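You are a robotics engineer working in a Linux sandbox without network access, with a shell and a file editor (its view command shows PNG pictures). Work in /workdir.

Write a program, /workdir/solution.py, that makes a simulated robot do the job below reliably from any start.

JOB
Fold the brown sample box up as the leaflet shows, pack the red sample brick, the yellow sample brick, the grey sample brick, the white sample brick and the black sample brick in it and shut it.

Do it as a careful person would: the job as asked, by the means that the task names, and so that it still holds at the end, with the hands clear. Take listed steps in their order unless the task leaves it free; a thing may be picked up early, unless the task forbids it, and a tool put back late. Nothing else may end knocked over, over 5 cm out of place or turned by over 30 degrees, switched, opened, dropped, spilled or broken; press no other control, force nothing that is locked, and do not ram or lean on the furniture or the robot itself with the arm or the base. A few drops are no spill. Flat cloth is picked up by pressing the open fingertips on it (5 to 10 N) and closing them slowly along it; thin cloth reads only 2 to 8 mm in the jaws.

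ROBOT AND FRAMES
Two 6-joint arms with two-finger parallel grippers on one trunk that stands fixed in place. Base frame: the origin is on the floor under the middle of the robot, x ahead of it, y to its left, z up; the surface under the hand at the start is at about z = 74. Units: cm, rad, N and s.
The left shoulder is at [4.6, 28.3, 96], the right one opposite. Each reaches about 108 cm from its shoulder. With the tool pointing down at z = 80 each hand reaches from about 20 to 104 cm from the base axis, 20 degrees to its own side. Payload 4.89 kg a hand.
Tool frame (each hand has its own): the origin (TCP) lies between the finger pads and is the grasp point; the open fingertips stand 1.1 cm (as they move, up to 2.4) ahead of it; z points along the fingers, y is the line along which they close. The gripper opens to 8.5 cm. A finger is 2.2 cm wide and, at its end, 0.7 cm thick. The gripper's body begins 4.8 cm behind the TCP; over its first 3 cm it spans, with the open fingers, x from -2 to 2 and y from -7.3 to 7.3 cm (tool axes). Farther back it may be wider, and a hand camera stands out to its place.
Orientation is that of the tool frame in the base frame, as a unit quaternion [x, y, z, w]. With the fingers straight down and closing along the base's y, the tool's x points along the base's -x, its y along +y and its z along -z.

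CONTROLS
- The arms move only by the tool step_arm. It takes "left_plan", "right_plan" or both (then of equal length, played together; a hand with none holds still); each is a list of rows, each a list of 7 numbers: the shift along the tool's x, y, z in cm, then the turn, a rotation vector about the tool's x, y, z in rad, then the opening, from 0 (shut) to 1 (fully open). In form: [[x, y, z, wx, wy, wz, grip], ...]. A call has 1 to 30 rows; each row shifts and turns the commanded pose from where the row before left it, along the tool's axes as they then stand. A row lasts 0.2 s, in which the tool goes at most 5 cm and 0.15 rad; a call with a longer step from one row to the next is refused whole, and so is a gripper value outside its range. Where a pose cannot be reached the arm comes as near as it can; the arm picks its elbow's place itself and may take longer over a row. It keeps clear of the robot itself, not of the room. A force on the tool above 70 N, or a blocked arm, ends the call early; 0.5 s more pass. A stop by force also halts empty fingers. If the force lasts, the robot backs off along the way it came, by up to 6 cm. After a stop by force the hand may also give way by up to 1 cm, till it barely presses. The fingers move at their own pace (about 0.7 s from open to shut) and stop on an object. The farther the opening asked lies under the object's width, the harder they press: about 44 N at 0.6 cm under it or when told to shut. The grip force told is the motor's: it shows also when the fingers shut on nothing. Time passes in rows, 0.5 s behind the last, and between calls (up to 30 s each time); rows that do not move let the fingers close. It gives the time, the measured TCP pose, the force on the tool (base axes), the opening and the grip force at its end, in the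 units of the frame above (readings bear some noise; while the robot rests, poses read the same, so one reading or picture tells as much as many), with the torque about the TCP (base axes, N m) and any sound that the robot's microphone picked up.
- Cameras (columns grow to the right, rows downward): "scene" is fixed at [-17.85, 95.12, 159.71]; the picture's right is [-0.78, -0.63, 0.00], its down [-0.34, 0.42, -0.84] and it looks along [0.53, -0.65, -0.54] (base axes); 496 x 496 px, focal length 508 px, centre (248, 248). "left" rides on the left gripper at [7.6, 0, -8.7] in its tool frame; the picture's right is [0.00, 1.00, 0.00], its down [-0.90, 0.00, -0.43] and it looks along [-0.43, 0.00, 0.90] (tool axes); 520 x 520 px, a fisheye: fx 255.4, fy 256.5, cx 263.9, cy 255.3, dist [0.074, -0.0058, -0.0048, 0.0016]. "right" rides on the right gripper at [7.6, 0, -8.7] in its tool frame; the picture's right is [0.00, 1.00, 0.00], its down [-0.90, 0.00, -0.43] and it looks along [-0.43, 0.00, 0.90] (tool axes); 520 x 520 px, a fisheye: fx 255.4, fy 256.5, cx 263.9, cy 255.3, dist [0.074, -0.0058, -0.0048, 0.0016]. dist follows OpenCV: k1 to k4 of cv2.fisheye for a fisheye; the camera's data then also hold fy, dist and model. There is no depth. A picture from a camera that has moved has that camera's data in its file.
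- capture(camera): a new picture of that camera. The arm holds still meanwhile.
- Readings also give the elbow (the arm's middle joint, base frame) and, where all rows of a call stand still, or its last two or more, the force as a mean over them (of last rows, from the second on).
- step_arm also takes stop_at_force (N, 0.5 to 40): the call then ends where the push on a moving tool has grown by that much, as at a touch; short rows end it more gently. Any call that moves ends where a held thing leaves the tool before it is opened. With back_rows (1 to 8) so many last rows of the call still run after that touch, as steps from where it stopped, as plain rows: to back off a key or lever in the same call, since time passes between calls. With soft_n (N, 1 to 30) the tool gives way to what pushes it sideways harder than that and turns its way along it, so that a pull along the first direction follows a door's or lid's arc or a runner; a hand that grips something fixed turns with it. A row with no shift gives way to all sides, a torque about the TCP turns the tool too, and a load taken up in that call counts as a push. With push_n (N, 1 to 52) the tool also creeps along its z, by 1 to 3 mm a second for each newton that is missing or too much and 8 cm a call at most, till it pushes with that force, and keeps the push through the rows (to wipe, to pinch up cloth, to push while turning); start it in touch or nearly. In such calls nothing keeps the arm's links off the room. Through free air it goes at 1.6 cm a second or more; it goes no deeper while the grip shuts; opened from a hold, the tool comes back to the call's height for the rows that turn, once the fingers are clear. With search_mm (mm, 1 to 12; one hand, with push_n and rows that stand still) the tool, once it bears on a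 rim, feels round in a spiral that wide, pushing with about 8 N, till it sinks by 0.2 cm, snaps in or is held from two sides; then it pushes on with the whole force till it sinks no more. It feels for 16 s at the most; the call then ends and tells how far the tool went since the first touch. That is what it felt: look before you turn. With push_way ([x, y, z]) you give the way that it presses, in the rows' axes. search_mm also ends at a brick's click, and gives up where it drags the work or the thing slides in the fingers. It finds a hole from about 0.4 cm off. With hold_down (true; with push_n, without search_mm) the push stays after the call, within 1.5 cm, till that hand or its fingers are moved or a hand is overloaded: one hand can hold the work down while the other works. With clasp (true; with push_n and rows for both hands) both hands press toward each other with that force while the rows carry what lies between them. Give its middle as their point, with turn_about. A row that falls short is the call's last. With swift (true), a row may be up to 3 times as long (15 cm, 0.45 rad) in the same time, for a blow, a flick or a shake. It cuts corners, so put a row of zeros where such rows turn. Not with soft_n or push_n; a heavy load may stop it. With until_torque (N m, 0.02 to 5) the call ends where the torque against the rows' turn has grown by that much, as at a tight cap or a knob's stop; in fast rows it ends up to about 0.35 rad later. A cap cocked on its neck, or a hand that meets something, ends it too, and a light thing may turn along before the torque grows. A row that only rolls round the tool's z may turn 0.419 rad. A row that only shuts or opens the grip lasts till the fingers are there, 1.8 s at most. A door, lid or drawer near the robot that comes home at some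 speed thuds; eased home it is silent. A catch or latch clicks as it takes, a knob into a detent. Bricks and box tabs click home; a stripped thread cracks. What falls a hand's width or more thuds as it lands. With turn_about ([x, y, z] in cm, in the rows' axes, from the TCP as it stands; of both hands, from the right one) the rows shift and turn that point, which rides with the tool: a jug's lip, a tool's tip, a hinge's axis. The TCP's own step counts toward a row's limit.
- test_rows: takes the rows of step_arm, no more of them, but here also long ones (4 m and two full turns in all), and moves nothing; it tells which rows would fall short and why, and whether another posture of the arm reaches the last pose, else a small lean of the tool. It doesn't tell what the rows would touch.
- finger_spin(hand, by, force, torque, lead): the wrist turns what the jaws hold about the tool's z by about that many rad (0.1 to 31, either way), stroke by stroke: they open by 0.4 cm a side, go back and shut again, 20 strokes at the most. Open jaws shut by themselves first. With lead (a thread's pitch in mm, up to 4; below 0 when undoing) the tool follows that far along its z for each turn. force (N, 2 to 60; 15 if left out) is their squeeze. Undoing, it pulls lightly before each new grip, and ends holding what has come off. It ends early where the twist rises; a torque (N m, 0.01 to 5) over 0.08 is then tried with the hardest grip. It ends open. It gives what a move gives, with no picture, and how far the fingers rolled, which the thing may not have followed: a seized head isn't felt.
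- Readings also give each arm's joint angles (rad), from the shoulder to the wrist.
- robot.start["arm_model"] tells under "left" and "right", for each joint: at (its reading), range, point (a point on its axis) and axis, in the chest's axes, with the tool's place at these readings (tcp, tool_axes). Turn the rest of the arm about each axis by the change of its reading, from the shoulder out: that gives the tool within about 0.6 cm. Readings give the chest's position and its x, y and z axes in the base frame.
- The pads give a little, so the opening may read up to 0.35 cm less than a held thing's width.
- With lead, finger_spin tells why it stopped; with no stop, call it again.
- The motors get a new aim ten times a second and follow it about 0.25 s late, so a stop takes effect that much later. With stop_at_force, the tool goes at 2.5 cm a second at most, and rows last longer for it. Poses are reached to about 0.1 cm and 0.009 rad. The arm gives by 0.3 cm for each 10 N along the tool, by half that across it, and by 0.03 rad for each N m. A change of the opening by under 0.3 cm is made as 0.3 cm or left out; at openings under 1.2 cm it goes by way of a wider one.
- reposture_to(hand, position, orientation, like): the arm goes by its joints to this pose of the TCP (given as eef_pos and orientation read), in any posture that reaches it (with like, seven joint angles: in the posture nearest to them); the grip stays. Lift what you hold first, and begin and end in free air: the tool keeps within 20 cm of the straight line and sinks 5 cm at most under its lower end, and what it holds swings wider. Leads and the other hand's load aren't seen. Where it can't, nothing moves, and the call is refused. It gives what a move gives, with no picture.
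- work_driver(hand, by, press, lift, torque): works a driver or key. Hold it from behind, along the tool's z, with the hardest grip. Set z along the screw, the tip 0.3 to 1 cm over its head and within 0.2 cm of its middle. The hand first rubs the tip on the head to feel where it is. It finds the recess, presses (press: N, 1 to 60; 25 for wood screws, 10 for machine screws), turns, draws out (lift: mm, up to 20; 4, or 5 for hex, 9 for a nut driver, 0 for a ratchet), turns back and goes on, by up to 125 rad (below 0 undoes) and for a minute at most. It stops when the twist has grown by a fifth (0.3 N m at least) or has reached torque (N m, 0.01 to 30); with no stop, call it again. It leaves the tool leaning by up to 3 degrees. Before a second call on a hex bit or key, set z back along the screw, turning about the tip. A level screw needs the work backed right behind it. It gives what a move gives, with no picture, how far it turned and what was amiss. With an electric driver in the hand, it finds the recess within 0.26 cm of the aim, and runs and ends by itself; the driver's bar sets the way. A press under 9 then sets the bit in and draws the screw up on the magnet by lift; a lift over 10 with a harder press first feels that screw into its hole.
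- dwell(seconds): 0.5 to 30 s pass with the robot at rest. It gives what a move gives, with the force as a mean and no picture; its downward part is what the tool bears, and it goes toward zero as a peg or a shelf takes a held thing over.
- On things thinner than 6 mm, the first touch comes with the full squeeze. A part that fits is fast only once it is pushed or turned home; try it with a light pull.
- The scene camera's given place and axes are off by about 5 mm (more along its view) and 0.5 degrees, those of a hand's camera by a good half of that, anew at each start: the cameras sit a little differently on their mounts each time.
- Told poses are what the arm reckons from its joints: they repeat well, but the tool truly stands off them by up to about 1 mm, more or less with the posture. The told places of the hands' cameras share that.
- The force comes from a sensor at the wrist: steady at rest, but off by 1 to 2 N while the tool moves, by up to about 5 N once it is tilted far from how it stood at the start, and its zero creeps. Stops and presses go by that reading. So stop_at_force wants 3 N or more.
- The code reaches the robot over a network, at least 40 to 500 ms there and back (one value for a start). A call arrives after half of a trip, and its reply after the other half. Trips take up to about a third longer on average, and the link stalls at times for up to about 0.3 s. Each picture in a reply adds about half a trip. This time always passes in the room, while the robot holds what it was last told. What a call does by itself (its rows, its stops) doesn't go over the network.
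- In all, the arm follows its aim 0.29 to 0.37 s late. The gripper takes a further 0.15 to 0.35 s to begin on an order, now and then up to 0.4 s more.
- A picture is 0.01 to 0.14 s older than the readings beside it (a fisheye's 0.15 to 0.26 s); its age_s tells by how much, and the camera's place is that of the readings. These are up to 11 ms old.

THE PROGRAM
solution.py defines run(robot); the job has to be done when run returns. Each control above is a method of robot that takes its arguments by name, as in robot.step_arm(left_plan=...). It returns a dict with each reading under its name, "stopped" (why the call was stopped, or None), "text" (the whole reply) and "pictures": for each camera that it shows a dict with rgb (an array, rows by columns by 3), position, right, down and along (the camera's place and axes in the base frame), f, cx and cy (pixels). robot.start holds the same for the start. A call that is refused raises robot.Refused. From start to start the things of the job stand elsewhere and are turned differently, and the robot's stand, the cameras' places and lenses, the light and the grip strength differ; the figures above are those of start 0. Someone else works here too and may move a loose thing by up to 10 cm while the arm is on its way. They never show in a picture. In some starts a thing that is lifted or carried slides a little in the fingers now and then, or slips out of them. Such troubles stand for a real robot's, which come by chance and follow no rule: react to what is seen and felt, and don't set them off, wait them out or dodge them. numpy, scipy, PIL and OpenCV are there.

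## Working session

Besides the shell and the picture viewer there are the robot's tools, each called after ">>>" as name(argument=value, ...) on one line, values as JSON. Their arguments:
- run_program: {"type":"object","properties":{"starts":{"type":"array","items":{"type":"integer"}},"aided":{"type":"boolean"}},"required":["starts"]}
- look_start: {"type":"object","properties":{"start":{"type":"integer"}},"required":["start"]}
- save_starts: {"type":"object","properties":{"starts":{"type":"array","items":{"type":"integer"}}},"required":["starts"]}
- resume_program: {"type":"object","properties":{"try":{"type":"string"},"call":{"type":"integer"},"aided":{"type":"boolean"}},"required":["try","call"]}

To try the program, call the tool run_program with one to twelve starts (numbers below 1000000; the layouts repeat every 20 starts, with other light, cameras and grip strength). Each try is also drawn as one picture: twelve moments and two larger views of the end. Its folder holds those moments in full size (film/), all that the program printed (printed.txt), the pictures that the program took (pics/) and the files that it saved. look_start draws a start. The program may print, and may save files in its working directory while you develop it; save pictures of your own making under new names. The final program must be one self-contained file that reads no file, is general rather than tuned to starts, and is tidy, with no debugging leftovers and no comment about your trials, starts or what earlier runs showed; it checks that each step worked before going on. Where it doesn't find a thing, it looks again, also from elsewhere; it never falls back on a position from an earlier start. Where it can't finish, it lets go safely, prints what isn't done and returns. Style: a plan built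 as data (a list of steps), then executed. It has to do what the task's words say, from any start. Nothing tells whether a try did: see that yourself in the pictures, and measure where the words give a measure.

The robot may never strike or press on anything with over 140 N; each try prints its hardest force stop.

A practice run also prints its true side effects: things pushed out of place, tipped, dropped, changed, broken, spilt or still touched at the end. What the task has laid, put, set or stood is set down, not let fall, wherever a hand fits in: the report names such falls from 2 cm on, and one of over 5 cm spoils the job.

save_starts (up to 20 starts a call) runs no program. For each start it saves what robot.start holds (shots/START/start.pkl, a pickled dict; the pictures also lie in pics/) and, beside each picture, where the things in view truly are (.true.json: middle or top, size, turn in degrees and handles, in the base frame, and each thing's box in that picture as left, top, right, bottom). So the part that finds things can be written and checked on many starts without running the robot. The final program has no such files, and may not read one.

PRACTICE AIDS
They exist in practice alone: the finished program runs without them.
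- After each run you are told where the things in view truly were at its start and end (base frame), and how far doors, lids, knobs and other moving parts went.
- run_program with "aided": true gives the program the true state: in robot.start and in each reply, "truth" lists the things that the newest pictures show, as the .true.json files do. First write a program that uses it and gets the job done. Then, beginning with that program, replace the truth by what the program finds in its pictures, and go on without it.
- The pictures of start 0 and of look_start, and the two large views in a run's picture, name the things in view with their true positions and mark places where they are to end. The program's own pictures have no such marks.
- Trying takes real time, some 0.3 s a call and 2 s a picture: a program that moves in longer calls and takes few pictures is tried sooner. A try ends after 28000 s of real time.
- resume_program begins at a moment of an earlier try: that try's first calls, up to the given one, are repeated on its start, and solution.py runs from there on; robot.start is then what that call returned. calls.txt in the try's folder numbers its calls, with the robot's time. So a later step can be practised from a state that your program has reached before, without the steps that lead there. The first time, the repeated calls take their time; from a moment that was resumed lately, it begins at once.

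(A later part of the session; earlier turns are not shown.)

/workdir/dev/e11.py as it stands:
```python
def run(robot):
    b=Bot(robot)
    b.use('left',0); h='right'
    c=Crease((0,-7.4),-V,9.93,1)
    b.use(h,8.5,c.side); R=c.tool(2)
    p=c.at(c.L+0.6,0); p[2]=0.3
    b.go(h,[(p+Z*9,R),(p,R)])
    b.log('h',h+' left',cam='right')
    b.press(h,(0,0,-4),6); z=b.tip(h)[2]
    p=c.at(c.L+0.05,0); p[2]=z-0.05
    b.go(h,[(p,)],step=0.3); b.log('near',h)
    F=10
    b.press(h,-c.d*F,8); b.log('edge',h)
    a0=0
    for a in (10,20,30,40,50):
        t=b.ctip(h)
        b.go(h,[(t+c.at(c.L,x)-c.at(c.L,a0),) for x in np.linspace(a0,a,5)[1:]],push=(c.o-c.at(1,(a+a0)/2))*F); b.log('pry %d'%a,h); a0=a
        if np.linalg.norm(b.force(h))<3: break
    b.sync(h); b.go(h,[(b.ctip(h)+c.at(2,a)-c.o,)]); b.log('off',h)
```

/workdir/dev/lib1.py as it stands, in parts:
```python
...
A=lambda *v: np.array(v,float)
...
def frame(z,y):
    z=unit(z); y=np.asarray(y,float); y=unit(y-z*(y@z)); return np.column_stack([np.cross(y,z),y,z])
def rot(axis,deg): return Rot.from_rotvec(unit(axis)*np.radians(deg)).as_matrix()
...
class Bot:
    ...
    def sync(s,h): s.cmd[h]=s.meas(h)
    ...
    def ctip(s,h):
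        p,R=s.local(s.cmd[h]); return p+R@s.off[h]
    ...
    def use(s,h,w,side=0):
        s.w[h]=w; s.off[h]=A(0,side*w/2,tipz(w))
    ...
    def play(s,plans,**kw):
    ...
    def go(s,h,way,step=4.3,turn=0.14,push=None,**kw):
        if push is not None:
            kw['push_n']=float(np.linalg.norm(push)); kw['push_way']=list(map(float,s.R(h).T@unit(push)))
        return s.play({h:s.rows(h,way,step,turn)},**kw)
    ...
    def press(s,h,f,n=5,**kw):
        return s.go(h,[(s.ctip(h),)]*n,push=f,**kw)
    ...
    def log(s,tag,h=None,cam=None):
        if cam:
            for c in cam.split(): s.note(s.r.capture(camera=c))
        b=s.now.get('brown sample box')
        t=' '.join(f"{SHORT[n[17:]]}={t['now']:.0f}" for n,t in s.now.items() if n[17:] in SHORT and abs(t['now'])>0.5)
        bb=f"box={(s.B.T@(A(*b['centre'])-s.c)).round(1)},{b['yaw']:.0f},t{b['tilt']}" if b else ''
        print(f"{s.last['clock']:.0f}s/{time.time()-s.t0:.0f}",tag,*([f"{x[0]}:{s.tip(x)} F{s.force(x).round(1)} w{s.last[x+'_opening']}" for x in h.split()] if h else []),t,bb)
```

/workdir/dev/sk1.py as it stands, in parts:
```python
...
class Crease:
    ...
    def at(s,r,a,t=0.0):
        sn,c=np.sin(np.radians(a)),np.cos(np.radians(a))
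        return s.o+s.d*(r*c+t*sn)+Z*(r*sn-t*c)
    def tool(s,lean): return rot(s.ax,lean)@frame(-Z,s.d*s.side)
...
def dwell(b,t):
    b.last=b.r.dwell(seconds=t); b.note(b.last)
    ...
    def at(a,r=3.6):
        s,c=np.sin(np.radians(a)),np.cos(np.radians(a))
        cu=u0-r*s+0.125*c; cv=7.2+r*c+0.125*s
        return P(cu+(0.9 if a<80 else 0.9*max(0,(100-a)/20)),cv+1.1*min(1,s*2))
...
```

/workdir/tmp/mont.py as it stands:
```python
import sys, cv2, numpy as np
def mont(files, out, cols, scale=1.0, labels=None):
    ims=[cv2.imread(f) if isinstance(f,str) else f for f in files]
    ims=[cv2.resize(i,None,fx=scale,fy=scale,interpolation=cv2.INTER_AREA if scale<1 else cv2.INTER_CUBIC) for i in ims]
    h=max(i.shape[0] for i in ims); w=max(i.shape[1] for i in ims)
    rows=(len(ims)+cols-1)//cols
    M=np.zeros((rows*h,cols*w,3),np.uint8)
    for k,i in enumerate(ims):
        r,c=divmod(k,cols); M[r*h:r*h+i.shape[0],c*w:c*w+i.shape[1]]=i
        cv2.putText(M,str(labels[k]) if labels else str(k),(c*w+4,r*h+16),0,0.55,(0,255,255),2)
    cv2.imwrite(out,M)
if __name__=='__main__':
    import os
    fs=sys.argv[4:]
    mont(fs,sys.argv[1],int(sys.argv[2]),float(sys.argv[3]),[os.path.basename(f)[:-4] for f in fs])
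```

>>> resume_program(try="012_start3", call=76, aided=true)

```text
start 3: the program ran to its end; ended at 209 s after 9 calls; force stops 0; side effects: sample box is still touched; picture: runs/015_start3/film.png
truly, at the start (base frame, cm): brown sample box middle [48.6, -4.0, 74.1], turned -88.0 degrees; red sample brick middle [54.6, -27.9, 74.9], turned 36.0 degrees; brown sample box inside top [48.8, -4.0, 74.3], turned -88.0 degrees; yellow sample brick middle [44.5, -26.2, 74.9], turned 2.0 degrees; grey sample brick middle [63.9, -21.0, 74.9], turned -35.0 degrees; white sample brick middle [55.2, 24.6, 74.9], turned 44.0 degrees; black sample brick middle [46.6, 21.9, 74.9], turned -162.0 degrees; leaflet middle [76.5, 35.3, 87.3], turned -101.0 degrees; brown sample box left lid wing middle [67.6, 7.6, 74.1], turned to 0.0 degrees (shut 90.0, open 0.0); brown sample box left back ear middle [57.9, 8.3, 74.1], turned to 0.0 degrees (shut 90.0, open 0.0); brown sample box right back ear middle [58.7, -15.7, 74.1], turned to 0.0 degrees (shut 90.0, open 0.0); brown sample box right side middle [49.0, -16.0, 74.1], turned to 0.0 degrees (shut 90.0, open 0.0); brown sample box left side middle [48.2, 8.0, 74.1], turned to 0.0 degrees (shut 90.0, open 0.0); brown sample box right lid wing middle [68.3, -14.4, 74.1], turned to 0.0 degrees (shut 90.0, open 0.0); brown sample box lid middle [67.6, -3.4, 74.1], turned to 0.0 degrees (shut 90.0, open 0.0); brown sample box right front ear middle [39.0, -16.4, 74.1], turned to -0.0 degrees (shut 90.0, open 0.0)
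truly, at the end (base frame, cm): brown sample box middle [49.2, -4.1, 74.1], turned -88.0 degrees; red sample brick middle [54.6, -27.9, 74.9], turned 36.0 degrees; brown sample box inside top [49.4, -4.1, 74.3], turned -88.0 degrees; yellow sample brick middle [44.5, -26.2, 74.9], turned 2.0 degrees; grey sample brick middle [63.9, -21.0, 74.9], turned -35.0 degrees; white sample brick middle [55.2, 24.6, 74.9], turned 44.0 degrees; brown sample box wall top middle [36.8, -4.6, 74.2], turned to -0.8 degrees (shut 90.0, open 0.0); brown sample box back wall middle [59.0, -3.7, 74.1], turned to 0.2 degrees (shut 90.0, open 0.0); brown sample box inner wall middle [34.1, -4.7, 74.2], turned to -0.8 degrees (shut 90.0, open 0.0); brown sample box left back ear middle [57.2, 3.7, 76.7], turned to 64.0 degrees (shut 90.0, open 0.0); brown sample box front wall middle [39.5, -4.5, 74.2], turned to 0.8 degrees (shut 90.0, open 0.0); brown sample box left side middle [48.8, 5.8, 76.5], turned to 83.9 degrees (shut 90.0, open 0.0); brown sample box right front ear middle [42.3, -11.4, 76.8], turned to 86.9 degrees (shut 90.0, open 0.0); brown sample box left front ear middle [41.7, 2.6, 76.8], turned to 87.1 degrees (shut 90.0, open 0.0); brown sample box right back ear middle [57.8, -11.3, 76.7], turned to 63.7 degrees (shut 90.0, open 0.0); brown sample box right side middle [49.6, -14.0, 76.5], turned to 83.7 degrees (shut 90.0, open 0.0)
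truly, parts that move: brown sample box left lid wing turns from 90 (shut) to 0 (open) degrees: 0 at the start, 0 to 0 on the way, 0 at the end; brown sample box left back ear turns from 90 (shut) to 0 (open) degrees: 0 at the start, 0 to 64 on the way, 64 at the end; brown sample box right back ear turns from 90 (shut) to 0 (open) degrees: 0 at the start, 0 to 63.7 on the way, 63.7 at the end; brown sample box right side turns from 90 (shut) to 0 (open) degrees: 0 at the start, 0 to 83.7 on the way, 83.7 at the end; brown sample box left side turns from 90 (shut) to 0 (open) degrees: 0 at the start, 0 to 83.9 on the way, 83.9 at the end; brown sample box right lid wing turns from 90 (shut) to 0 (open) degrees: 0 at the start, 0 to 0 on the way, 0 at the end; brown sample box lid turns from 90 (shut) to 0 (open) degrees: 0 at the start, -0.2 to 0 on the way, -0.2 at the end; brown sample box right front ear turns from 90 (shut) to 0 (open) degrees: -0 at the start, -0 to 86.9 on the way, 86.9 at the end
196s/10 h r:[  0.09 -17.93   0.24] F[-0.4  0.2 -0.5] w8.52 l:[-1.11  2.94  0.73] F[-3.1 -6.6 22.8] w0.0 LBe=64 Ls=84 RFe=87 LFe=87 RBe=64 Rs=84 box=[0.  0.  0.1],-88,t0
200s/16 near r:[  0.04 -17.41  -0.01] F[-0.8 -1.1  1.7] w8.52 LBe=64 Ls=84 LFe=87 RFe=87 RBe=64 Rs=84 box=[0.  0.1 0.1],-88,t0
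203s/21 edge r:[  0.1  -17.04  -0.03] F[ 1.6 -9.1  3.7] w8.55 LBe=64 Ls=84 RFe=87 LFe=87 RBe=64 Rs=84 box=[0.  0.2 0.1],-88,t0
204s/24 pry 10 r:[  0.09 -16.79   1.54] F[ 0.3 -7.3 -0.2] w8.55 Wt=5 Iw=4 Fw=5 LBe=64 Ls=84 RFe=87 LFe=87 RBe=64 Rs=84 box=[0.  0.3 0.1],-88,t0
206s/28 pry 20 r:[  0.11 -16.2    3.26] F[ 0.8 -8.5  0.8] w8.55 Iw=9 Wt=10 Fw=10 LBe=64 RFe=87 LFe=87 Ls=84 RBe=64 Rs=84 box=[0.  0.3 0.1],-88,t0
208s/31 pry 30 r:[  0.07 -15.1    4.74] F[-0.3  0.  -0.4] w8.52 Wt=-1 Fw=1 Iw=-1 LBe=64 LFe=87 RFe=87 Ls=84 RBe=64 Rs=84 box=[0.  0.3 0.1],-88,t0
209s/34 off r:[  0.13 -16.8    5.73] F[-0.2  0.5 -1.1] w8.52 Wt=-1 Iw=-1 LBe=64 Fw=1 Ls=84 RFe=87 LFe=87 RBe=64 Rs=84 box=[0.  0.3 0.1],-88,t0
```

```bash
cd /workdir; python3 - <<'EOF'
s=open('dev/e11.py').read()
s=s.replace("F=10","F=7").replace("for a in (10,20,30,40,50):","for a in (10,18,26,34,42):")
s=s.replace("[(t+c.at(c.L,x)-c.at(c.L,a0),) for x","[(t+c.at(c.L,x)-c.at(c.L,a0),c.tool(2-0.7*x)) for x")
s=s.replace("b.press(h,-c.d*F,8)","b.press(h,-c.d*9,8)")
open('dev/e11.py','w').write(s)
EOF
cat dev/lib1.py dev/sk1.py dev/e11.py > solution.py
```

```text
(no output)
```

>>> resume_program(try="012_start3", call=76, aided=true)

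```text
start 3: the program ran to its end; ended at 209 s after 9 calls; force stops 0; side effects: sample box is still touched; picture: runs/016_start3/film.png
truly, at the start (base frame, cm): brown sample box middle [48.6, -4.0, 74.1], turned -88.0 degrees; red sample brick middle [54.6, -27.9, 74.9], turned 36.0 degrees; brown sample box inside top [48.8, -4.0, 74.3], turned -88.0 degrees; yellow sample brick middle [44.5, -26.2, 74.9], turned 2.0 degrees; grey sample brick middle [63.9, -21.0, 74.9], turned -35.0 degrees; white sample brick middle [55.2, 24.6, 74.9], turned 44.0 degrees; black sample brick middle [46.6, 21.9, 74.9], turned -162.0 degrees; leaflet middle [76.5, 35.3, 87.3], turned -101.0 degrees; brown sample box left lid wing middle [67.6, 7.6, 74.1], turned to 0.0 degrees (shut 90.0, open 0.0); brown sample box left back ear middle [57.9, 8.3, 74.1], turned to 0.0 degrees (shut 90.0, open 0.0); brown sample box right back ear middle [58.7, -15.7, 74.1], turned to 0.0 degrees (shut 90.0, open 0.0); brown sample box right side middle [49.0, -16.0, 74.1], turned to 0.0 degrees (shut 90.0, open 0.0); brown sample box left side middle [48.2, 8.0, 74.1], turned to 0.0 degrees (shut 90.0, open 0.0); brown sample box right lid wing middle [68.3, -14.4, 74.1], turned to 0.0 degrees (shut 90.0, open 0.0); brown sample box lid middle [67.6, -3.4, 74.1], turned to 0.0 degrees (shut 90.0, open 0.0); brown sample box right front ear middle [39.0, -16.4, 74.1], turned to -0.0 degrees (shut 90.0, open 0.0)
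truly, at the end (base frame, cm): brown sample box middle [49.2, -4.1, 74.1], turned -88.0 degrees; red sample brick middle [54.6, -27.9, 74.9], turned 36.0 degrees; brown sample box inside top [49.3, -4.1, 74.3], turned -88.0 degrees; grey sample brick middle [63.9, -21.0, 74.9], turned -35.0 degrees; white sample brick middle [55.2, 24.6, 74.9], turned 44.0 degrees; brown sample box wall top middle [36.7, -4.6, 74.2], turned to 0.1 degrees (shut 90.0, open 0.0); brown sample box inner wall middle [34.1, -4.7, 74.2], turned to 0.3 degrees (shut 90.0, open 0.0); brown sample box front wall middle [39.4, -4.5, 74.2], turned to 0.3 degrees (shut 90.0, open 0.0); brown sample box back wall middle [58.9, -3.7, 74.1], turned to 0.2 degrees (shut 90.0, open 0.0); brown sample box left back ear middle [57.1, 3.7, 76.7], turned to 64.0 degrees (shut 90.0, open 0.0); brown sample box left side middle [48.8, 5.8, 76.5], turned to 83.9 degrees (shut 90.0, open 0.0); brown sample box left front ear middle [41.7, 2.6, 76.8], turned to 87.1 degrees (shut 90.0, open 0.0); brown sample box right front ear middle [42.2, -11.4, 76.8], turned to 86.9 degrees (shut 90.0, open 0.0); brown sample box right back ear middle [57.7, -11.3, 76.7], turned to 63.7 degrees (shut 90.0, open 0.0); brown sample box right side middle [49.6, -14.0, 76.5], turned to 83.7 degrees (shut 90.0, open 0.0); brown sample box lid middle [68.2, -3.3, 74.2], turned to -0.1 degrees (shut 90.0, open 0.0)
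truly, parts that move: brown sample box left lid wing turns from 90 (shut) to 0 (open) degrees: 0 at the start, 0 to 0 on the way, 0 at the end; brown sample box left back ear turns from 90 (shut) to 0 (open) degrees: 0 at the start, 0 to 64 on the way, 64 at the end; brown sample box right back ear turns from 90 (shut) to 0 (open) degrees: 0 at the start, 0 to 63.7 on the way, 63.7 at the end; brown sample box right side turns from 90 (shut) to 0 (open) degrees: 0 at the start, 0 to 83.7 on the way, 83.7 at the end; brown sample box left side turns from 90 (shut) to 0 (open) degrees: 0 at the start, 0 to 83.9 on the way, 83.9 at the end; brown sample box right lid wing turns from 90 (shut) to 0 (open) degrees: 0 at the start, 0 to 0 on the way, 0 at the end; brown sample box lid turns from 90 (shut) to 0 (open) degrees: 0 at the start, -0.1 to 0 on the way, -0.1 at the end; brown sample box right front ear turns from 90 (shut) to 0 (open) degrees: -0 at the start, -0 to 86.9 on the way, 86.9 at the end
196s/10 h r:[  0.09 -17.93   0.24] F[-0.4  0.2 -0.5] w8.52 l:[-1.11  2.94  0.73] F[-3.1 -6.6 22.8] w0.0 LBe=64 Ls=84 RFe=87 LFe=87 RBe=64 Rs=84 box=[0.  0.  0.1],-88,t0
200s/17 near r:[  0.07 -17.41  -0.01] F[-0.2 -1.2  2.1] w8.52 LBe=64 Ls=84 RFe=87 LFe=87 RBe=64 Rs=84 box=[0.  0.1 0.1],-88,t0
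203s/22 edge r:[  0.11 -17.06  -0.03] F[-1.2 -8.6  3.4] w8.55 LBe=64 Ls=84 RFe=87 LFe=87 RBe=64 Rs=84 box=[0.  0.2 0.1],-88,t0
205s/26 pry 10 r:[  0.13 -16.88   1.6 ] F[-0.1 -5.3  0. ] w8.52 Wt=4 Iw=4 Fw=5 LBe=64 Ls=84 RFe=87 LFe=87 RBe=64 Rs=84 box=[0.  0.2 0.1],-88,t0
206s/31 pry 18 r:[  0.12 -16.49   2.92] F[-0.6 -4.7  0.2] w8.52 Wt=8 Iw=8 Fw=10 LBe=64 RFe=87 LFe=87 Ls=84 RBe=64 Rs=84 box=[0.  0.2 0.1],-88,t0
208s/34 pry 26 r:[  0.06 -15.67   4.25] F[-0.2  1.7 -0.6] w8.52 LBe=64 LFe=87 RFe=87 Ls=84 RBe=64 Rs=84 box=[0.  0.3 0.1],-88,t0
209s/37 off r:[  0.07 -17.55   5.07] F[-0.1  2.  -0.5] w8.52 LBe=64 Ls=84 LFe=87 RFe=87 RBe=64 Rs=84 box=[0.  0.3 0.1],-88,t0
```

```bash
cd /workdir; cat > dev/e12.py <<'EOF'
def run(robot):
    b=Bot(robot)
    b.log('h',cam='right')
    b.use('left',0); b.use('right',8.5)
    H='left'; h='right'
    b.sync(H); b.go(H,[(b.ctip(H)+Z*8,)])
    RH=frame(-Z,-U); b.use(H,3,0); b.off[H]=A(0,0,2.4); G=A(-9.65,2.0,1.0)
    b.go(H,[(G+Z*7,RH),(G,RH)])
    b.go(H,[(G,RH,0)]*4); b.log('pinch',H)
    b.go(H,[(G+Z*2.5,rot(U,-4)@RH)],step=1); b.log('lift',H)
    c=Crease((-6,-7.4),-V,9.93,1)
    b.use(h,7,1); R=c.tool(35)
    b.go(h,[(A(-6,-20,12),R),(A(-6,-19,0.7),R),(A(-6,-16.4,0.7),R)]); b.log('under',h,cam='right scene')
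    b.go(H,[(G,RH)],step=1); b.log('lower',H)
    for a0,a1 in ((12,30),(35,50),(55,75)):
        b.go(h,[(c.at(8.9-(a-10)*0.012,a,MID),) for a in np.linspace(a0,a1,5)],step=1); b.log('up',h)
    dwell(b,2); b.log('held',h)
    t=b.ctip(h); b.go(h,[(t-V*11,),(A(0,-21,6.5),)]); b.log('free',h,cam='right')
    b.use(h,4.3,-1)
    R=c.tool(38)
    b.go(h,[(A(0,-17,6.5),R),(A(0,-12.5,7),R)],step=1.5); b.log('B0',h)
    b.go(h,[(A(0,-8.2,8.0),R)],step=1.); b.log('B',h,cam='scene')
    def P(th,r=3.2):
        a=np.radians(th)
        return A(0,-7.2-r*np.cos(a),4.9+r*np.sin(a))+0.5*A(0,-np.sin(a),-np.cos(a))
    for ths in ((100,115,130),(145,160,175),(185,195,205)):
        b.go(h,[(P(t),) for t in ths],step=0.6); b.log('th%d'%ths[-1],h)
    b.log('',cam='scene right')
    for th,ln in ((215,30),(230,22),(245,12)):
        b.use(h,4.3-(th-205)*0.045,-1)
        b.go(h,[(P(th),c.tool(ln))]*2,step=0.5); b.log('th%d'%th,h)
    for w in (1.8,1.2,0.8):
        b.use(h,w,1); b.go(h,[(A(0,-7.55,1.5),c.tool(0))]*3,step=0.5); b.log('w%.1f'%w,h)
    dwell(b,2); b.log('',h)
    b.use(h,4,0); b.go(h,[(A(0,-7.1,1.7),)]*3+[(A(0,-7.1,14),)]); b.log('end',h,cam='right scene')
EOF
cat dev/lib1.py dev/sk1.py dev/e12.py > solution.py
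```

```text
(no output)
```

>>> resume_program(try="011_start3", call=72, aided=true)

```text
start 3: the program ran to its end; ended at 243 s after 33 calls; force stops 0; side effects: sample box is still touched; sample box left side is still touched; picture: runs/017_start3/film.png
truly, at the start (base frame, cm): brown sample box middle [48.6, -4.0, 74.1], turned -88.0 degrees; red sample brick middle [54.6, -27.9, 74.9], turned 36.0 degrees; brown sample box inside top [48.8, -4.0, 74.3], turned -88.0 degrees; yellow sample brick middle [44.5, -26.2, 74.9], turned 2.0 degrees; grey sample brick middle [63.9, -21.0, 74.9], turned -35.0 degrees; white sample brick middle [55.2, 24.6, 74.9], turned 44.0 degrees; black sample brick middle [46.6, 21.9, 74.9], turned -162.0 degrees; leaflet middle [76.5, 35.3, 87.3], turned -101.0 degrees; brown sample box left lid wing middle [67.6, 7.6, 74.1], turned to 0.0 degrees (shut 90.0, open 0.0); brown sample box left back ear middle [57.9, 8.3, 74.1], turned to 0.0 degrees (shut 90.0, open 0.0); brown sample box right back ear middle [58.7, -15.7, 74.1], turned to 0.0 degrees (shut 90.0, open 0.0); brown sample box right side middle [49.0, -16.0, 74.1], turned to 0.0 degrees (shut 90.0, open 0.0); brown sample box left side middle [48.2, 8.0, 74.1], turned to 0.0 degrees (shut 90.0, open 0.0); brown sample box right lid wing middle [68.3, -14.4, 74.1], turned to 0.0 degrees (shut 90.0, open 0.0); brown sample box lid middle [67.6, -3.4, 74.1], turned to 0.0 degrees (shut 90.0, open 0.0); brown sample box right front ear middle [39.0, -16.4, 74.1], turned to -0.0 degrees (shut 90.0, open 0.0)
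truly, at the end (base frame, cm): brown sample box middle [49.0, -3.9, 74.2], turned -88.0 degrees; red sample brick middle [54.6, -27.9, 74.9], turned 36.0 degrees; brown sample box inside top [49.1, -3.9, 74.3], turned -88.0 degrees; yellow sample brick middle [44.5, -26.2, 74.9], turned 2.0 degrees; grey sample brick middle [63.9, -21.0, 74.9], turned -35.0 degrees; black sample brick middle [46.6, 21.9, 74.9], turned -162.0 degrees; brown sample box left side middle [48.6, 5.7, 76.6], turned to 90.2 degrees (shut 90.0, open 0.0); brown sample box left back ear middle [56.9, 3.6, 76.5], turned to 63.9 degrees (shut 90.0, open 0.0); brown sample box left front ear middle [41.5, 2.5, 76.6], turned to 87.4 degrees (shut 90.0, open 0.0); brown sample box inner wall middle [37.5, -4.4, 80.6], turned to 6.3 degrees (shut 90.0, open 0.0); brown sample box wall top middle [38.4, -4.3, 78.2], turned to 13.3 degrees (shut 90.0, open 0.0); brown sample box back wall middle [58.7, -3.6, 74.1], turned to 0.3 degrees (shut 90.0, open 0.0); brown sample box front wall middle [40.0, -4.3, 76.1], turned to 50.0 degrees (shut 90.0, open 0.0); brown sample box right front ear middle [42.0, -11.2, 76.9], turned to 86.9 degrees (shut 90.0, open 0.0); brown sample box left lid wing middle [67.9, 7.8, 74.2], turned to 0.2 degrees (shut 90.0, open 0.0); brown sample box right side middle [49.3, -13.9, 76.5], turned to 83.1 degrees (shut 90.0, open 0.0)
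truly, parts that move: brown sample box left lid wing turns from 90 (shut) to 0 (open) degrees: 0 at the start, 0 to 0.2 on the way, 0.2 at the end; brown sample box left back ear turns from 90 (shut) to 0 (open) degrees: 0 at the start, 0 to 64 on the way, 63.9 at the end; brown sample box right back ear turns from 90 (shut) to 0 (open) degrees: 0 at the start, 0 to 63.7 on the way, 63.6 at the end; brown sample box right side turns from 90 (shut) to 0 (open) degrees: 0 at the start, 0 to 83.7 on the way, 83.1 at the end; brown sample box left side turns from 90 (shut) to 0 (open) degrees: 0 at the start, 0 to 90.3 on the way, 90.2 at the end; brown sample box right lid wing turns from 90 (shut) to 0 (open) degrees: 0 at the start, 0 to 0 on the way, 0 at the end; brown sample box lid turns from 90 (shut) to 0 (open) degrees: 0 at the start, 0 to 0 on the way, 0 at the end; brown sample box right front ear turns from 90 (shut) to 0 (open) degrees: -0 at the start, -0 to 89.4 on the way, 86.9 at the end
 6.45] F[-2.2 -6.4 -1.8] w7.12 Ls=90 LBe=64 Iw=8 LFe=87 Wt=9 Fw=42 RFe=87 box=[-0.1 -0.1  0.1],-88,t0
208s/50 up r:[-5.96 -9.77  7.94] F[-1.4 -5.4 -0.7] w7.12 Ls=90 LBe=64 Iw=7 Wt=8 LFe=88 Fw=68 RFe=87 box=[-0.1  0.   0.2],-88,t0
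211s/56 held r:[-5.98 -9.76  7.92] F[-2.3 -4.9 -1.5] w7.12 Ls=90 LBe=64 Iw=6 Wt=7 LFe=88 Fw=68 RFe=87 box=[-0.1 -0.1  0.2],-88,t0
213s/64 free r:[  0.02 -21.06   6.47] F[-3.  -3.3 -1.5] w7.05 Ls=90 LBe=64 Iw=1 LFe=87 Wt=1 Fw=35 RFe=87 box=[-0.2 -0.1  0.1],-88,t0
216s/69 B0 r:[  0.07 -12.56   6.95] F[-3.1 -3.7 -1.7] w4.36 Ls=90 Iw=1 Wt=1 LBe=64 Fw=35 LFe=87 RFe=87 box=[-0.2 -0.1  0.1],-88,t0
217s/76 B r:[ 0.04 -8.3   7.95] F[-2.5 -5.2 -1.9] w4.39 Ls=90 Iw=2 Wt=2 LBe=64 Fw=51 LFe=87 RFe=87 Rs=84 box=[-0.1 -0.1  0.2],-88,t0
220s/82 th130 r:[ 0.04 -5.71  7.61] F[-2.9 -6.8 -0.9] w4.45 Iw=1 Ls=90 Wt=2 Fw=71 LBe=64 RFe=87 LFe=89 Rs=84 box=[-0.1  0.   0.1],-88,t0
222s/87 th175 r:[ 0.05 -4.25  5.73] F[-2.6 -7.4  0.2] w4.45 Wt=1 Iw=1 Ls=90 Fw=83 LBe=64 RFe=88 LFe=89 Rs=83 box=[-0.1  0.1  0.1],-87,t0
224s/93 th205 r:[ 0.03 -4.34  4.7 ] F[ -1.  -10.5  16.8] w4.32 Ls=90 Fw=78 LBe=64 RFe=88 LFe=89 Rs=83 box=[-0.1  0.1  0.1],-87,t0
224s/98  Ls=90 Fw=78 LBe=64 RFe=88 LFe=89 Rs=83 box=[-0.1  0.1  0.1],-87,t0
227s/103 th215 r:[-0.02 -4.48  3.96] F[ 0.2 -7.7 11. ] w4.08 Wt=8 Ls=90 Fw=75 Iw=8 LBe=64 LFe=89 RFe=87 Rs=83 RBe=64 box=[-0.2  0.1  0.1],-87,t0
229s/107 th230 r:[ 0.01 -4.98  3.21] F[ 0.7 -7.6 11.2] w3.64 Wt=13 Ls=90 Fw=74 Iw=13 LBe=64 LFe=89 RFe=87 Rs=83 RBe=64 box=[-0.2  0.1  0.1],-87,t0
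   TEXT stopped in row 3 (right hand): the held thing left the tool; the commanded pose is now the measured one
231s/113 th245 r:[-0.01 -5.39  2.84] F[ 0.3 -2.2  4.3] w2.79 Wt=13 Ls=90 Fw=80 Iw=9 LBe=64 LFe=89 RFe=88 Rs=83 RBe=64 box=[-0.2  0.1  0.1],-87,t0
232s/117 w1.8 r:[-0.01 -7.4   2.36] F[ 4.  -1.8 25. ] w2.31 Wt=13 Ls=90 Fw=88 Iw=12 LBe=64 LFe=90 RFe=89 Rs=83 RBe=64 box=[-0.2  0.1  0.2],-87,t0
234s/121 w1.2 r:[-0.02 -7.37  2.44] F[ 3.6 -3.5 30.1] w2.0 Wt=11 Ls=90 Fw=89 Iw=9 LBe=64 LFe=90 RFe=89 Rs=83 RBe=64 box=[-0.2  0.1  0.2],-87,t0
235s/125 w0.8 r:[-0.01 -7.25  2.46] F[ 1.1 -0.4 29. ] w1.92 Wt=11 Ls=90 Fw=88 Iw=9 LBe=64 LFe=90 RFe=89 Rs=83 RBe=64 box=[-0.2  0.1  0.2],-87,t0
238s/132  r:[-0.02 -7.28  2.48] F[ 2.  -1.8 31.4] w1.79 Wt=11 Ls=90 Fw=88 Iw=8 LBe=64 LFe=90 RFe=89 Rs=83 RBe=64 box=[-0.2  0.1  0.2],-88,t0
242s/145 end r:[ 0.01 -7.06 13.81] F[-0.6  0.2 -1. ] w4.04 Ls=90 LBe=64 LFe=87 Iw=6 Wt=13 Fw=50 RFe=87 Rs=83 box=[-0.2  0.1  0.2],-88,t0
```

```bash
cd /workdir; head -8 runs/017_start3/printed.txt; ls runs/017_start3/pics/*.png; python3 tmp/mont.py tmp/a.png 3 0.9 $(ls runs/017_start3/pics/*.png | sed -n '2,7p')
```

```text
186s/2 h Ls=84 LFe=87 LBe=64 RFe=87 Rs=84 RBe=64 box=[0.  0.  0.1],-88,t0
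193s/14 pinch l:[-9.76  1.94  0.35] F[-0.3 -0.9  5.7] w0.33 Ls=90 LBe=64 LFe=87 RBe=64 Rs=84 RFe=87 box=[-0.1  0.   0.1],-88,t0
195s/17 lift l:[-9.78  1.9   2.72] F[ 0.4 -0.4 -0.4] w0.29 Ls=87 LBe=64 LFe=87 Bw=1 RBe=64 Rs=84 RFe=87 box=[-0.2 -0.1  2.1],-88,t5
200s/33 under r:[ -5.93 -16.51   0.67] F[-2.  -3.2 -1.5] w7.05 Ls=87 LBe=64 LFe=87 Bw=1 RFe=87 box=[-0.2 -0.1  2.1],-88,t5
202s/37 lower l:[-9.75  1.94  0.35] F[0.2 0.8 4.3] w0.33 Ls=90 Iw=3 LBe=64 Wt=4 LFe=87 Fw=8 RFe=87 box=[-0.1 -0.1  0.1],-88,t0
204s/42 up r:[ -5.93 -15.03   4.3 ] F[-2.4 -4.8 -2.4] w7.12 Ls=90 LBe=64 Iw=8 LFe=87 Wt=9 Fw=25 RFe=87 box=[-0.1 -0.1  0.2],-88,t0
206s/46 up r:[ -5.96 -13.03   6.45] F[-2.2 -6.4 -1.8] w7.12 Ls=90 LBe=64 Iw=8 LFe=87 Wt=9 Fw=42 RFe=87 box=[-0.1 -0.1  0.1],-88,t0
208s/50 up r:[-5.96 -9.77  7.94] F[-1.4 -5.4 -0.7] w7.12 Ls=90 LBe=64 Iw=7 Wt=8 LFe=88 Fw=68 RFe=87 box=[-0.1  0.   0.2],-88,t0
runs/017_start3/pics/099_right.png
runs/017_start3/pics/106_right.png
runs/017_start3/pics/107_scene.png
runs/017_start3/pics/115_right.png
runs/017_start3/pics/118_scene.png
runs/017_start3/pics/122_scene.png
runs/017_start3/pics/123_right.png
runs/017_start3/pics/133_right.png
runs/017_start3/pics/134_scene.png
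```

View /workdir/tmp/a.png

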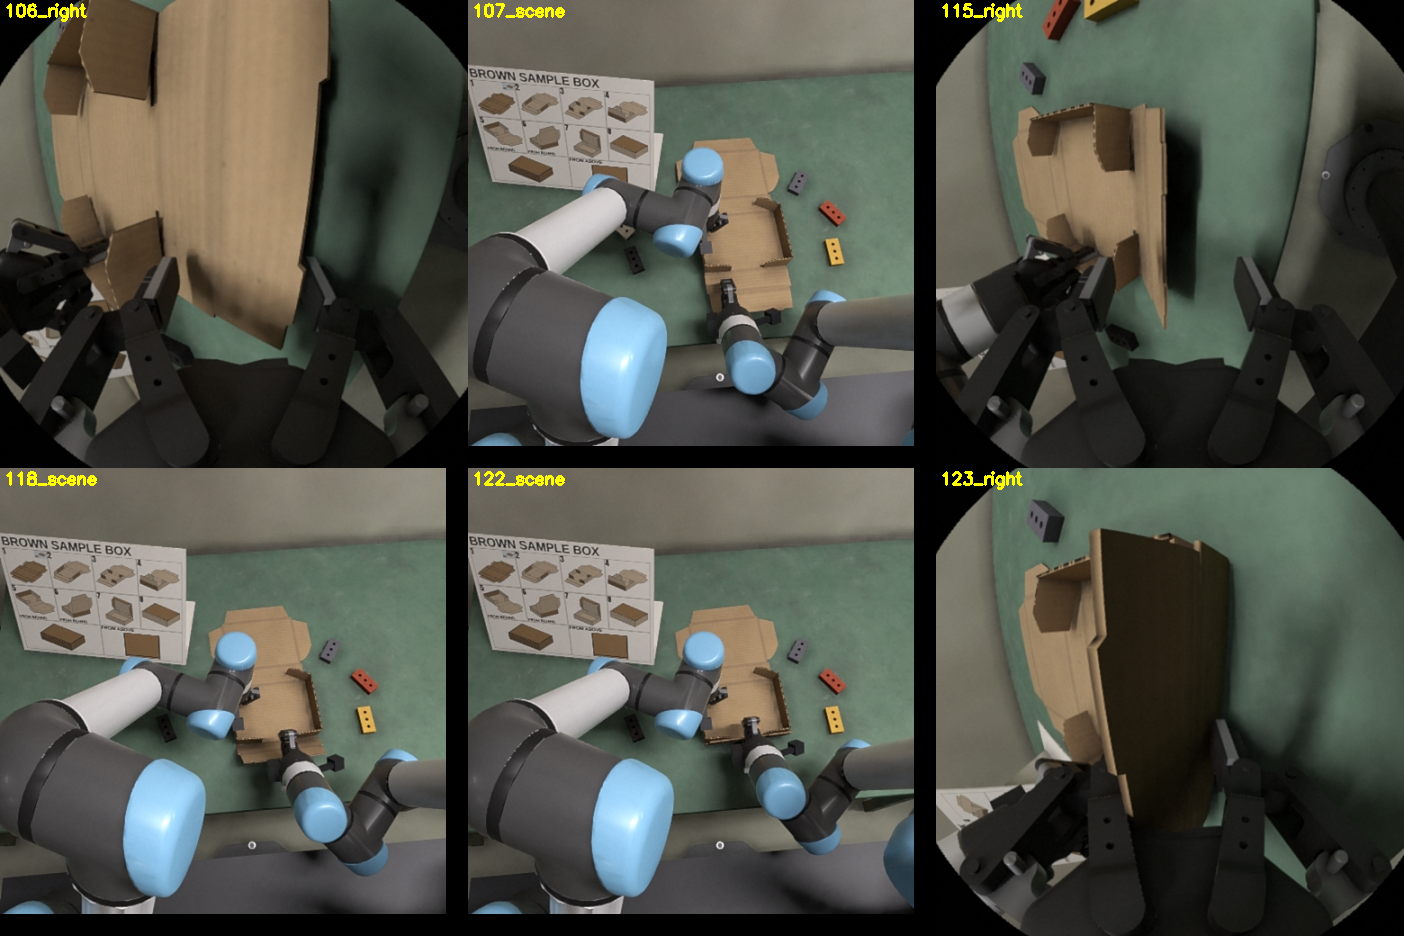

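```bash
cd /workdir; sed -n 72,80p runs/017_start3/calls.txt; cat > dev/sk2.py <<'EOF'
def vz(u,p): return A(u,p[0],p[1])
def dirv(th): a=np.radians(th); return A(-np.cos(a),np.sin(a))
def roll_pose(th,lean,r):
    """far finger's inner tip edge and the opening for the front panel at total angle th"""
    n=A(np.sin(np.radians(th)),np.cos(np.radians(th))); y=A(np.cos(np.radians(lean)),np.sin(np.radians(lean)))
    if th<=90: p=A(-7.4,MID)+(5.4+r)*dirv(th)
    else: p=A(-7.4,4.875)+0.65*dirv(45+th/2)+r*dirv(th)
    p=p-n*(MID+max(0,0.7*(n@y)))
    return p,(p[0]+7.55)/y[0]
def front_tool(lean): return rot(U,lean)@frame(-Z,-V)
def goB(b,h,steps,**kw):
    rows=[]; c0=b.cmd[h]
    for u,p,lean,w in steps:
        b.use(h,w,-1); r=b.rows(h,[(vz(u,p),front_tool(lean))],step=0.8); rows+=r
        P,R=b.cmd[h]
        for row in r: P=P+R@A(*row[:3]); R=R@Rot.from_rotvec(row[3:6]).as_matrix()
        b.cmd[h]=(P,R)
    b.cmd[h]=c0
    return b.play({h:rows},**kw)
EOF
cat > dev/e13.py <<'EOF'
def run(robot):
    b=Bot(robot)
    b.c=A(48.9,-4.05,74)
    H='left'; h='right'
    b.use(H,0); b.use('right',0,-1)
    RH=frame(-Z,-U); b.off[H]=A(0,0,2.4); G=A(-9.76,1.94,0.4)
    b.go(H,[(G+Z*3.2,rot(U,-4)@RH)],step=1)
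    R=front_tool(42)
    b.go(h,[(A(-6,-21,12),R),(A(-6,-19.5,0.9),R),(A(-6,-16.4,0.9),R)]); b.log('under',h,cam='right')
    b.go(H,[(G,RH)],step=1); b.log('lower',H)
    goB(b,h,[(-6,roll_pose(a,42,3)[0],42,0) for a in (15,22,30)]); b.log('a30',h)
    goB(b,h,[(u,roll_pose(a,40,3)[0],40,w) for a,u,w in ((38,-6,1.5),(46,-5.5,3),(54,-4.5,4.6),(62,-3.5,4.6))]); b.log('a62',h)
    goB(b,h,[(u,roll_pose(a,38,3)[0],38,4.6) for a,u in ((70,-2.5),(78,-1.5),(86,-0.5),(90,0),(100,0))]); b.log('a100',h)
    for ths in ((110,120,130),(140,150,160),(170,180,190)):
        goB(b,h,[(0,roll_pose(a,38,3)[0],38,4.6) for a in ths]); b.log('th%d'%ths[-1],h)
    b.log('',cam='right')
    for th,ln in ((205,33),(220,27),(235,19),(248,11),(258,5),(265,2),(270,0)):
        p,w=roll_pose(th,ln,3)
        goB(b,h,[(0,p,ln,w)]*3); b.log('th%d w%.1f'%(th,w),h)
    dwell(b,2); b.log('',h)
    b.sync(h); b.use(h,4,0); b.go(h,[(A(0,-7.1,2),)]*3+[(A(0,-7.1,14),)]); b.log('end',h,cam='right scene')
EOF
cat dev/lib1.py dev/sk1.py dev/sk2.py dev/e13.py > solution.py
```

```text
72 185.6 s step_arm
73 185.8 s capture
74 187.3 s step_arm
75 191.0 s step_arm
76 193.3 s step_arm
77 194.9 s step_arm
78 199.8 s step_arm
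79 200.2 s capture
80 200.7 s capture
```

>>> resume_program(try="017_start3", call=77, aided=true)

```text
start 3: the program ran to its end; ended at 233 s after 22 calls; force stops 0; side effects: sample box is still touched; sample box left side is still touched; picture: runs/018_start3/film.png
truly, at the start (base frame, cm): brown sample box middle [48.6, -4.0, 74.1], turned -88.0 degrees; red sample brick middle [54.6, -27.9, 74.9], turned 36.0 degrees; brown sample box inside top [48.8, -4.0, 74.3], turned -88.0 degrees; yellow sample brick middle [44.5, -26.2, 74.9], turned 2.0 degrees; grey sample brick middle [63.9, -21.0, 74.9], turned -35.0 degrees; white sample brick middle [55.2, 24.6, 74.9], turned 44.0 degrees; black sample brick middle [46.6, 21.9, 74.9], turned -162.0 degrees; leaflet middle [76.5, 35.3, 87.3], turned -101.0 degrees; brown sample box left lid wing middle [67.6, 7.6, 74.1], turned to 0.0 degrees (shut 90.0, open 0.0); brown sample box left back ear middle [57.9, 8.3, 74.1], turned to 0.0 degrees (shut 90.0, open 0.0); brown sample box right back ear middle [58.7, -15.7, 74.1], turned to 0.0 degrees (shut 90.0, open 0.0); brown sample box right side middle [49.0, -16.0, 74.1], turned to 0.0 degrees (shut 90.0, open 0.0); brown sample box left side middle [48.2, 8.0, 74.1], turned to 0.0 degrees (shut 90.0, open 0.0); brown sample box right lid wing middle [68.3, -14.4, 74.1], turned to 0.0 degrees (shut 90.0, open 0.0); brown sample box lid middle [67.6, -3.4, 74.1], turned to 0.0 degrees (shut 90.0, open 0.0); brown sample box right front ear middle [39.0, -16.4, 74.1], turned to -0.0 degrees (shut 90.0, open 0.0)
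truly, at the end (base frame, cm): brown sample box middle [48.8, -3.9, 74.2], turned -88.0 degrees; red sample brick middle [54.6, -27.9, 74.9], turned 36.0 degrees; brown sample box inside top [49.0, -3.9, 74.3], turned -88.0 degrees; yellow sample brick middle [44.5, -26.2, 74.9], turned 2.0 degrees; grey sample brick middle [63.9, -21.0, 74.9], turned -35.0 degrees; black sample brick middle [46.6, 21.9, 74.9], turned -162.0 degrees; brown sample box left side middle [48.5, 5.8, 76.5], turned to 90.3 degrees (shut 90.0, open 0.0); brown sample box left back ear middle [56.8, 3.6, 76.5], turned to 63.9 degrees (shut 90.0, open 0.0); brown sample box left front ear middle [41.4, 2.6, 76.5], turned to 87.5 degrees (shut 90.0, open 0.0); brown sample box inner wall middle [40.4, -4.1, 79.9], turned to 34.7 degrees (shut 90.0, open 0.0); brown sample box wall top middle [38.5, -4.2, 78.1], turned to 56.8 degrees (shut 90.0, open 0.0); brown sample box back wall middle [58.6, -3.6, 74.2], turned to -0.2 degrees (shut 90.0, open 0.0); brown sample box front wall middle [39.9, -4.1, 76.0], turned to 50.5 degrees (shut 90.0, open 0.0); brown sample box right front ear middle [41.8, -11.1, 76.8], turned to 86.9 degrees (shut 90.0, open 0.0); brown sample box left lid wing middle [67.8, 7.6, 74.2], turned to 0.0 degrees (shut 90.0, open 0.0); brown sample box right side middle [49.1, -13.8, 76.5], turned to 83.7 degrees (shut 90.0, open 0.0)
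truly, parts that move: brown sample box left lid wing turns from 90 (shut) to 0 (open) degrees: 0 at the start, 0 to 0 on the way, 0 at the end; brown sample box left back ear turns from 90 (shut) to 0 (open) degrees: 0 at the start, 0 to 64 on the way, 63.9 at the end; brown sample box right back ear turns from 90 (shut) to 0 (open) degrees: 0 at the start, 0 to 63.7 on the way, 63.6 at the end; brown sample box right side turns from 90 (shut) to 0 (open) degrees: 0 at the start, 0 to 90.3 on the way, 83.7 at the end; brown sample box left side turns from 90 (shut) to 0 (open) degrees: 0 at the start, 0 to 90.4 on the way, 90.3 at the end; brown sample box right lid wing turns from 90 (shut) to 0 (open) degrees: 0 at the start, 0 to 0 on the way, 0 at the end; brown sample box lid turns from 90 (shut) to 0 (open) degrees: 0 at the start, 0 to 0 on the way, 0 at the end; brown sample box right front ear turns from 90 (shut) to 0 (open) degrees: -0 at the start, -0 to 98 on the way, 86.9 at the end
 w0.0 Ls=84 LBe=64 LFe=87 Fw=1 Bw=1 RFe=87 RBe=64 box=[-0.2 -0.1  2.5],-89,t7
203s/19 lower l:[-9.72  1.98  0.47] F[0.6 0.7 2.1] w0.29 Ls=90 Iw=5 LBe=64 Wt=6 LFe=87 Fw=11 Bw=1 RFe=87 RBe=64 box=[-0.2 -0.1  0.3],-88,t1
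205s/24 a30 r:[ -5.91 -15.23   3.62] F[-3.3 -5.4 -3.7] w0.0 Ls=90 Iw=8 LBe=64 Wt=9 LFe=87 Fw=25 Bw=1 RFe=87 RBe=64 box=[-0.   0.   0.3],-88,t1
208s/30 a62 r:[ -3.5  -12.19   7.14] F[-3.7 -5.1 -3.2] w4.6 Ls=90 Iw=6 LBe=64 Wt=6 Fw=56 LFe=88 Bw=1 RFe=87 RBe=64 box=[-0.   0.1  0.3],-88,t1
210s/36 a100 r:[ 0.07 -7.56  8.6 ] F[-3.3 -5.7 -1.9] w4.6 Ls=90 Iw=4 Wt=5 LBe=64 Fw=87 LFe=90 RFe=89 Bw=1 Rs=83 box=[-0.   0.1  0.3],-88,t1
212s/38 th130 r:[ 0.05 -5.64  8.18] F[-3.1 -7.5  1.8] w4.72 Ls=90 Iw=13 Wt=17 Fw=91 LBe=64 RFe=91 LFe=91 Bw=1 Rs=83 box=[-0.   0.1  0.2],-88,t1
213s/42 th160 r:[ 0.04 -4.45  6.77] F[-2.5 -7.2  2. ] w4.68 Ls=90 Wt=45 Iw=13 Fw=91 LBe=64 RFe=95 LFe=94 Rs=83 box=[-0.   0.1  0.1],-88,t0
214s/45 th190 r:[ 0.04 -3.97  5.19] F[-2.8 -3.   3.4] w4.76 Wt=72 Ls=90 Iw=13 Fw=91 LBe=64 LFe=91 RFe=98 Rs=86 RBe=64 box=[-0.   0.1  0.1],-88,t0
214s/47  Wt=72 Ls=90 Iw=13 Fw=90 LBe=64 LFe=90 RFe=98 Rs=86 RBe=64 box=[-0.   0.1  0.1],-88,t0
216s/51 th205 w4.1 r:[ 0.04 -4.15  4.31] F[-4.1 -2.9  3. ] w4.24 Wt=90 Ls=90 Fw=89 Iw=11 LBe=64 RFe=94 LFe=90 Rs=90 RBe=64 box=[-0.   0.   0.1],-88,t0
218s/55 th220 w3.5 r:[-0.01 -4.43  3.62] F[-3.6 -1.1  5. ] w3.68 Wt=98 Ls=90 Fw=89 Iw=16 LBe=64 RFe=92 LFe=90 Rs=90 RBe=64 box=[-0.1 -0.1  0.2],-88,t0
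220s/58 th235 w2.7 r:[ 0.02 -4.98  2.93] F[-3.1  1.3  4.2] w3.0 Wt=98 Ls=90 Fw=89 Iw=34 LBe=64 RFe=90 LFe=90 Rs=90 RBe=64 box=[-0.2 -0.1  0.2],-88,t0
222s/63 th248 w2.1 r:[ 0.03 -5.59  2.4 ] F[-1.  -0.6  2.5] w2.2 Wt=97 Ls=90 Fw=89 Iw=54 LBe=64 RFe=90 LFe=90 Rs=90 RBe=64 box=[-0.2 -0.1  0.2],-88,t0
223s/67 th258 w1.5 r:[ 0.03 -6.04  2.17] F[-2.4  2.1  3.3] w1.92 Wt=98 Ls=90 Fw=89 Iw=61 LBe=64 RFe=90 LFe=90 Rs=90 RBe=64 box=[-0.2 -0.2  0.2],-88,t0
225s/71 th265 w1.2 r:[ 0.03 -6.32  2.16] F[-3.3  5.5  3.3] w1.92 Wt=97 Ls=90 Iw=61 Fw=89 LBe=64 RFe=90 LFe=90 Rs=90 RBe=64 box=[-0.1 -0.2  0.2],-88,t0
227s/74 th270 w0.9 r:[ 0.04 -6.48  2.18] F[-3.1  5.2  4.3] w1.92 Wt=97 Ls=90 Iw=62 Fw=89 LBe=64 RFe=90 LFe=90 Rs=90 RBe=64 box=[-0.1 -0.3  0.1],-89,t0
230s/80  r:[ 0.04 -6.49  2.18] F[-2.5  4.8  5.9] w1.92 Wt=96 Ls=90 Iw=62 Fw=89 LBe=64 RFe=90 LFe=90 Rs=90 RBe=64 box=[-0.1 -0.3  0.1],-89,t0
232s/88 end r:[ 0.   -7.19 13.68] F[-0.4 -0.1 -0.8] w4.0 Ls=90 LBe=64 LFe=88 Iw=35 Wt=57 Fw=50 RFe=87 Rs=84 box=[-0.2 -0.1  0.2],-88,t0
```

```bash
cd /workdir; sed -n 86,93p runs/018_start3/calls.txt; cat > dev/e14.py <<'EOF'
def run(robot):
    b=Bot(robot)
    b.c=A(48.9,-4.05,74)
    H='left'; h='right'
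    b.use(H,0); b.use('right',3.5,-1)
    b.log('',h,cam='right')
    for ln,w,z in ((18,3.5,2.6),(8,3.5,1.6),(0,3.4,0.55)):
        goB(b,h,[(0,A(-7.55+w*np.cos(np.radians(ln)),z),ln,w)]*2); b.log('w%.1f'%w,h)
    for w in (2.6,1.9,1.3,0.6):
        goB(b,h,[(0,A(-7.55+max(w,0.9),0.55),0,w)]*3); b.log('w%.1f'%w,h)
    dwell(b,2); b.log('',h)
    b.sync(h); b.use(h,1.4,0); b.go(h,[(A(0,-7.1,0.6),)]*3); b.log('rel',h)
    b.use(h,4,0); b.go(h,[(A(0,-7.1,0.7),)]*3+[(A(0,-7.1,14),)]); b.log('end',h,cam='right scene')
EOF
cat dev/lib1.py dev/sk1.py dev/sk2.py dev/e14.py > solution.py
```

```text
86 213.0 s step_arm
87 214.5 s step_arm
88 214.9 s capture
89 216.5 s step_arm
90 218.0 s step_arm
91 219.5 s step_arm
92 221.8 s step_arm
93 223.3 s step_arm
```

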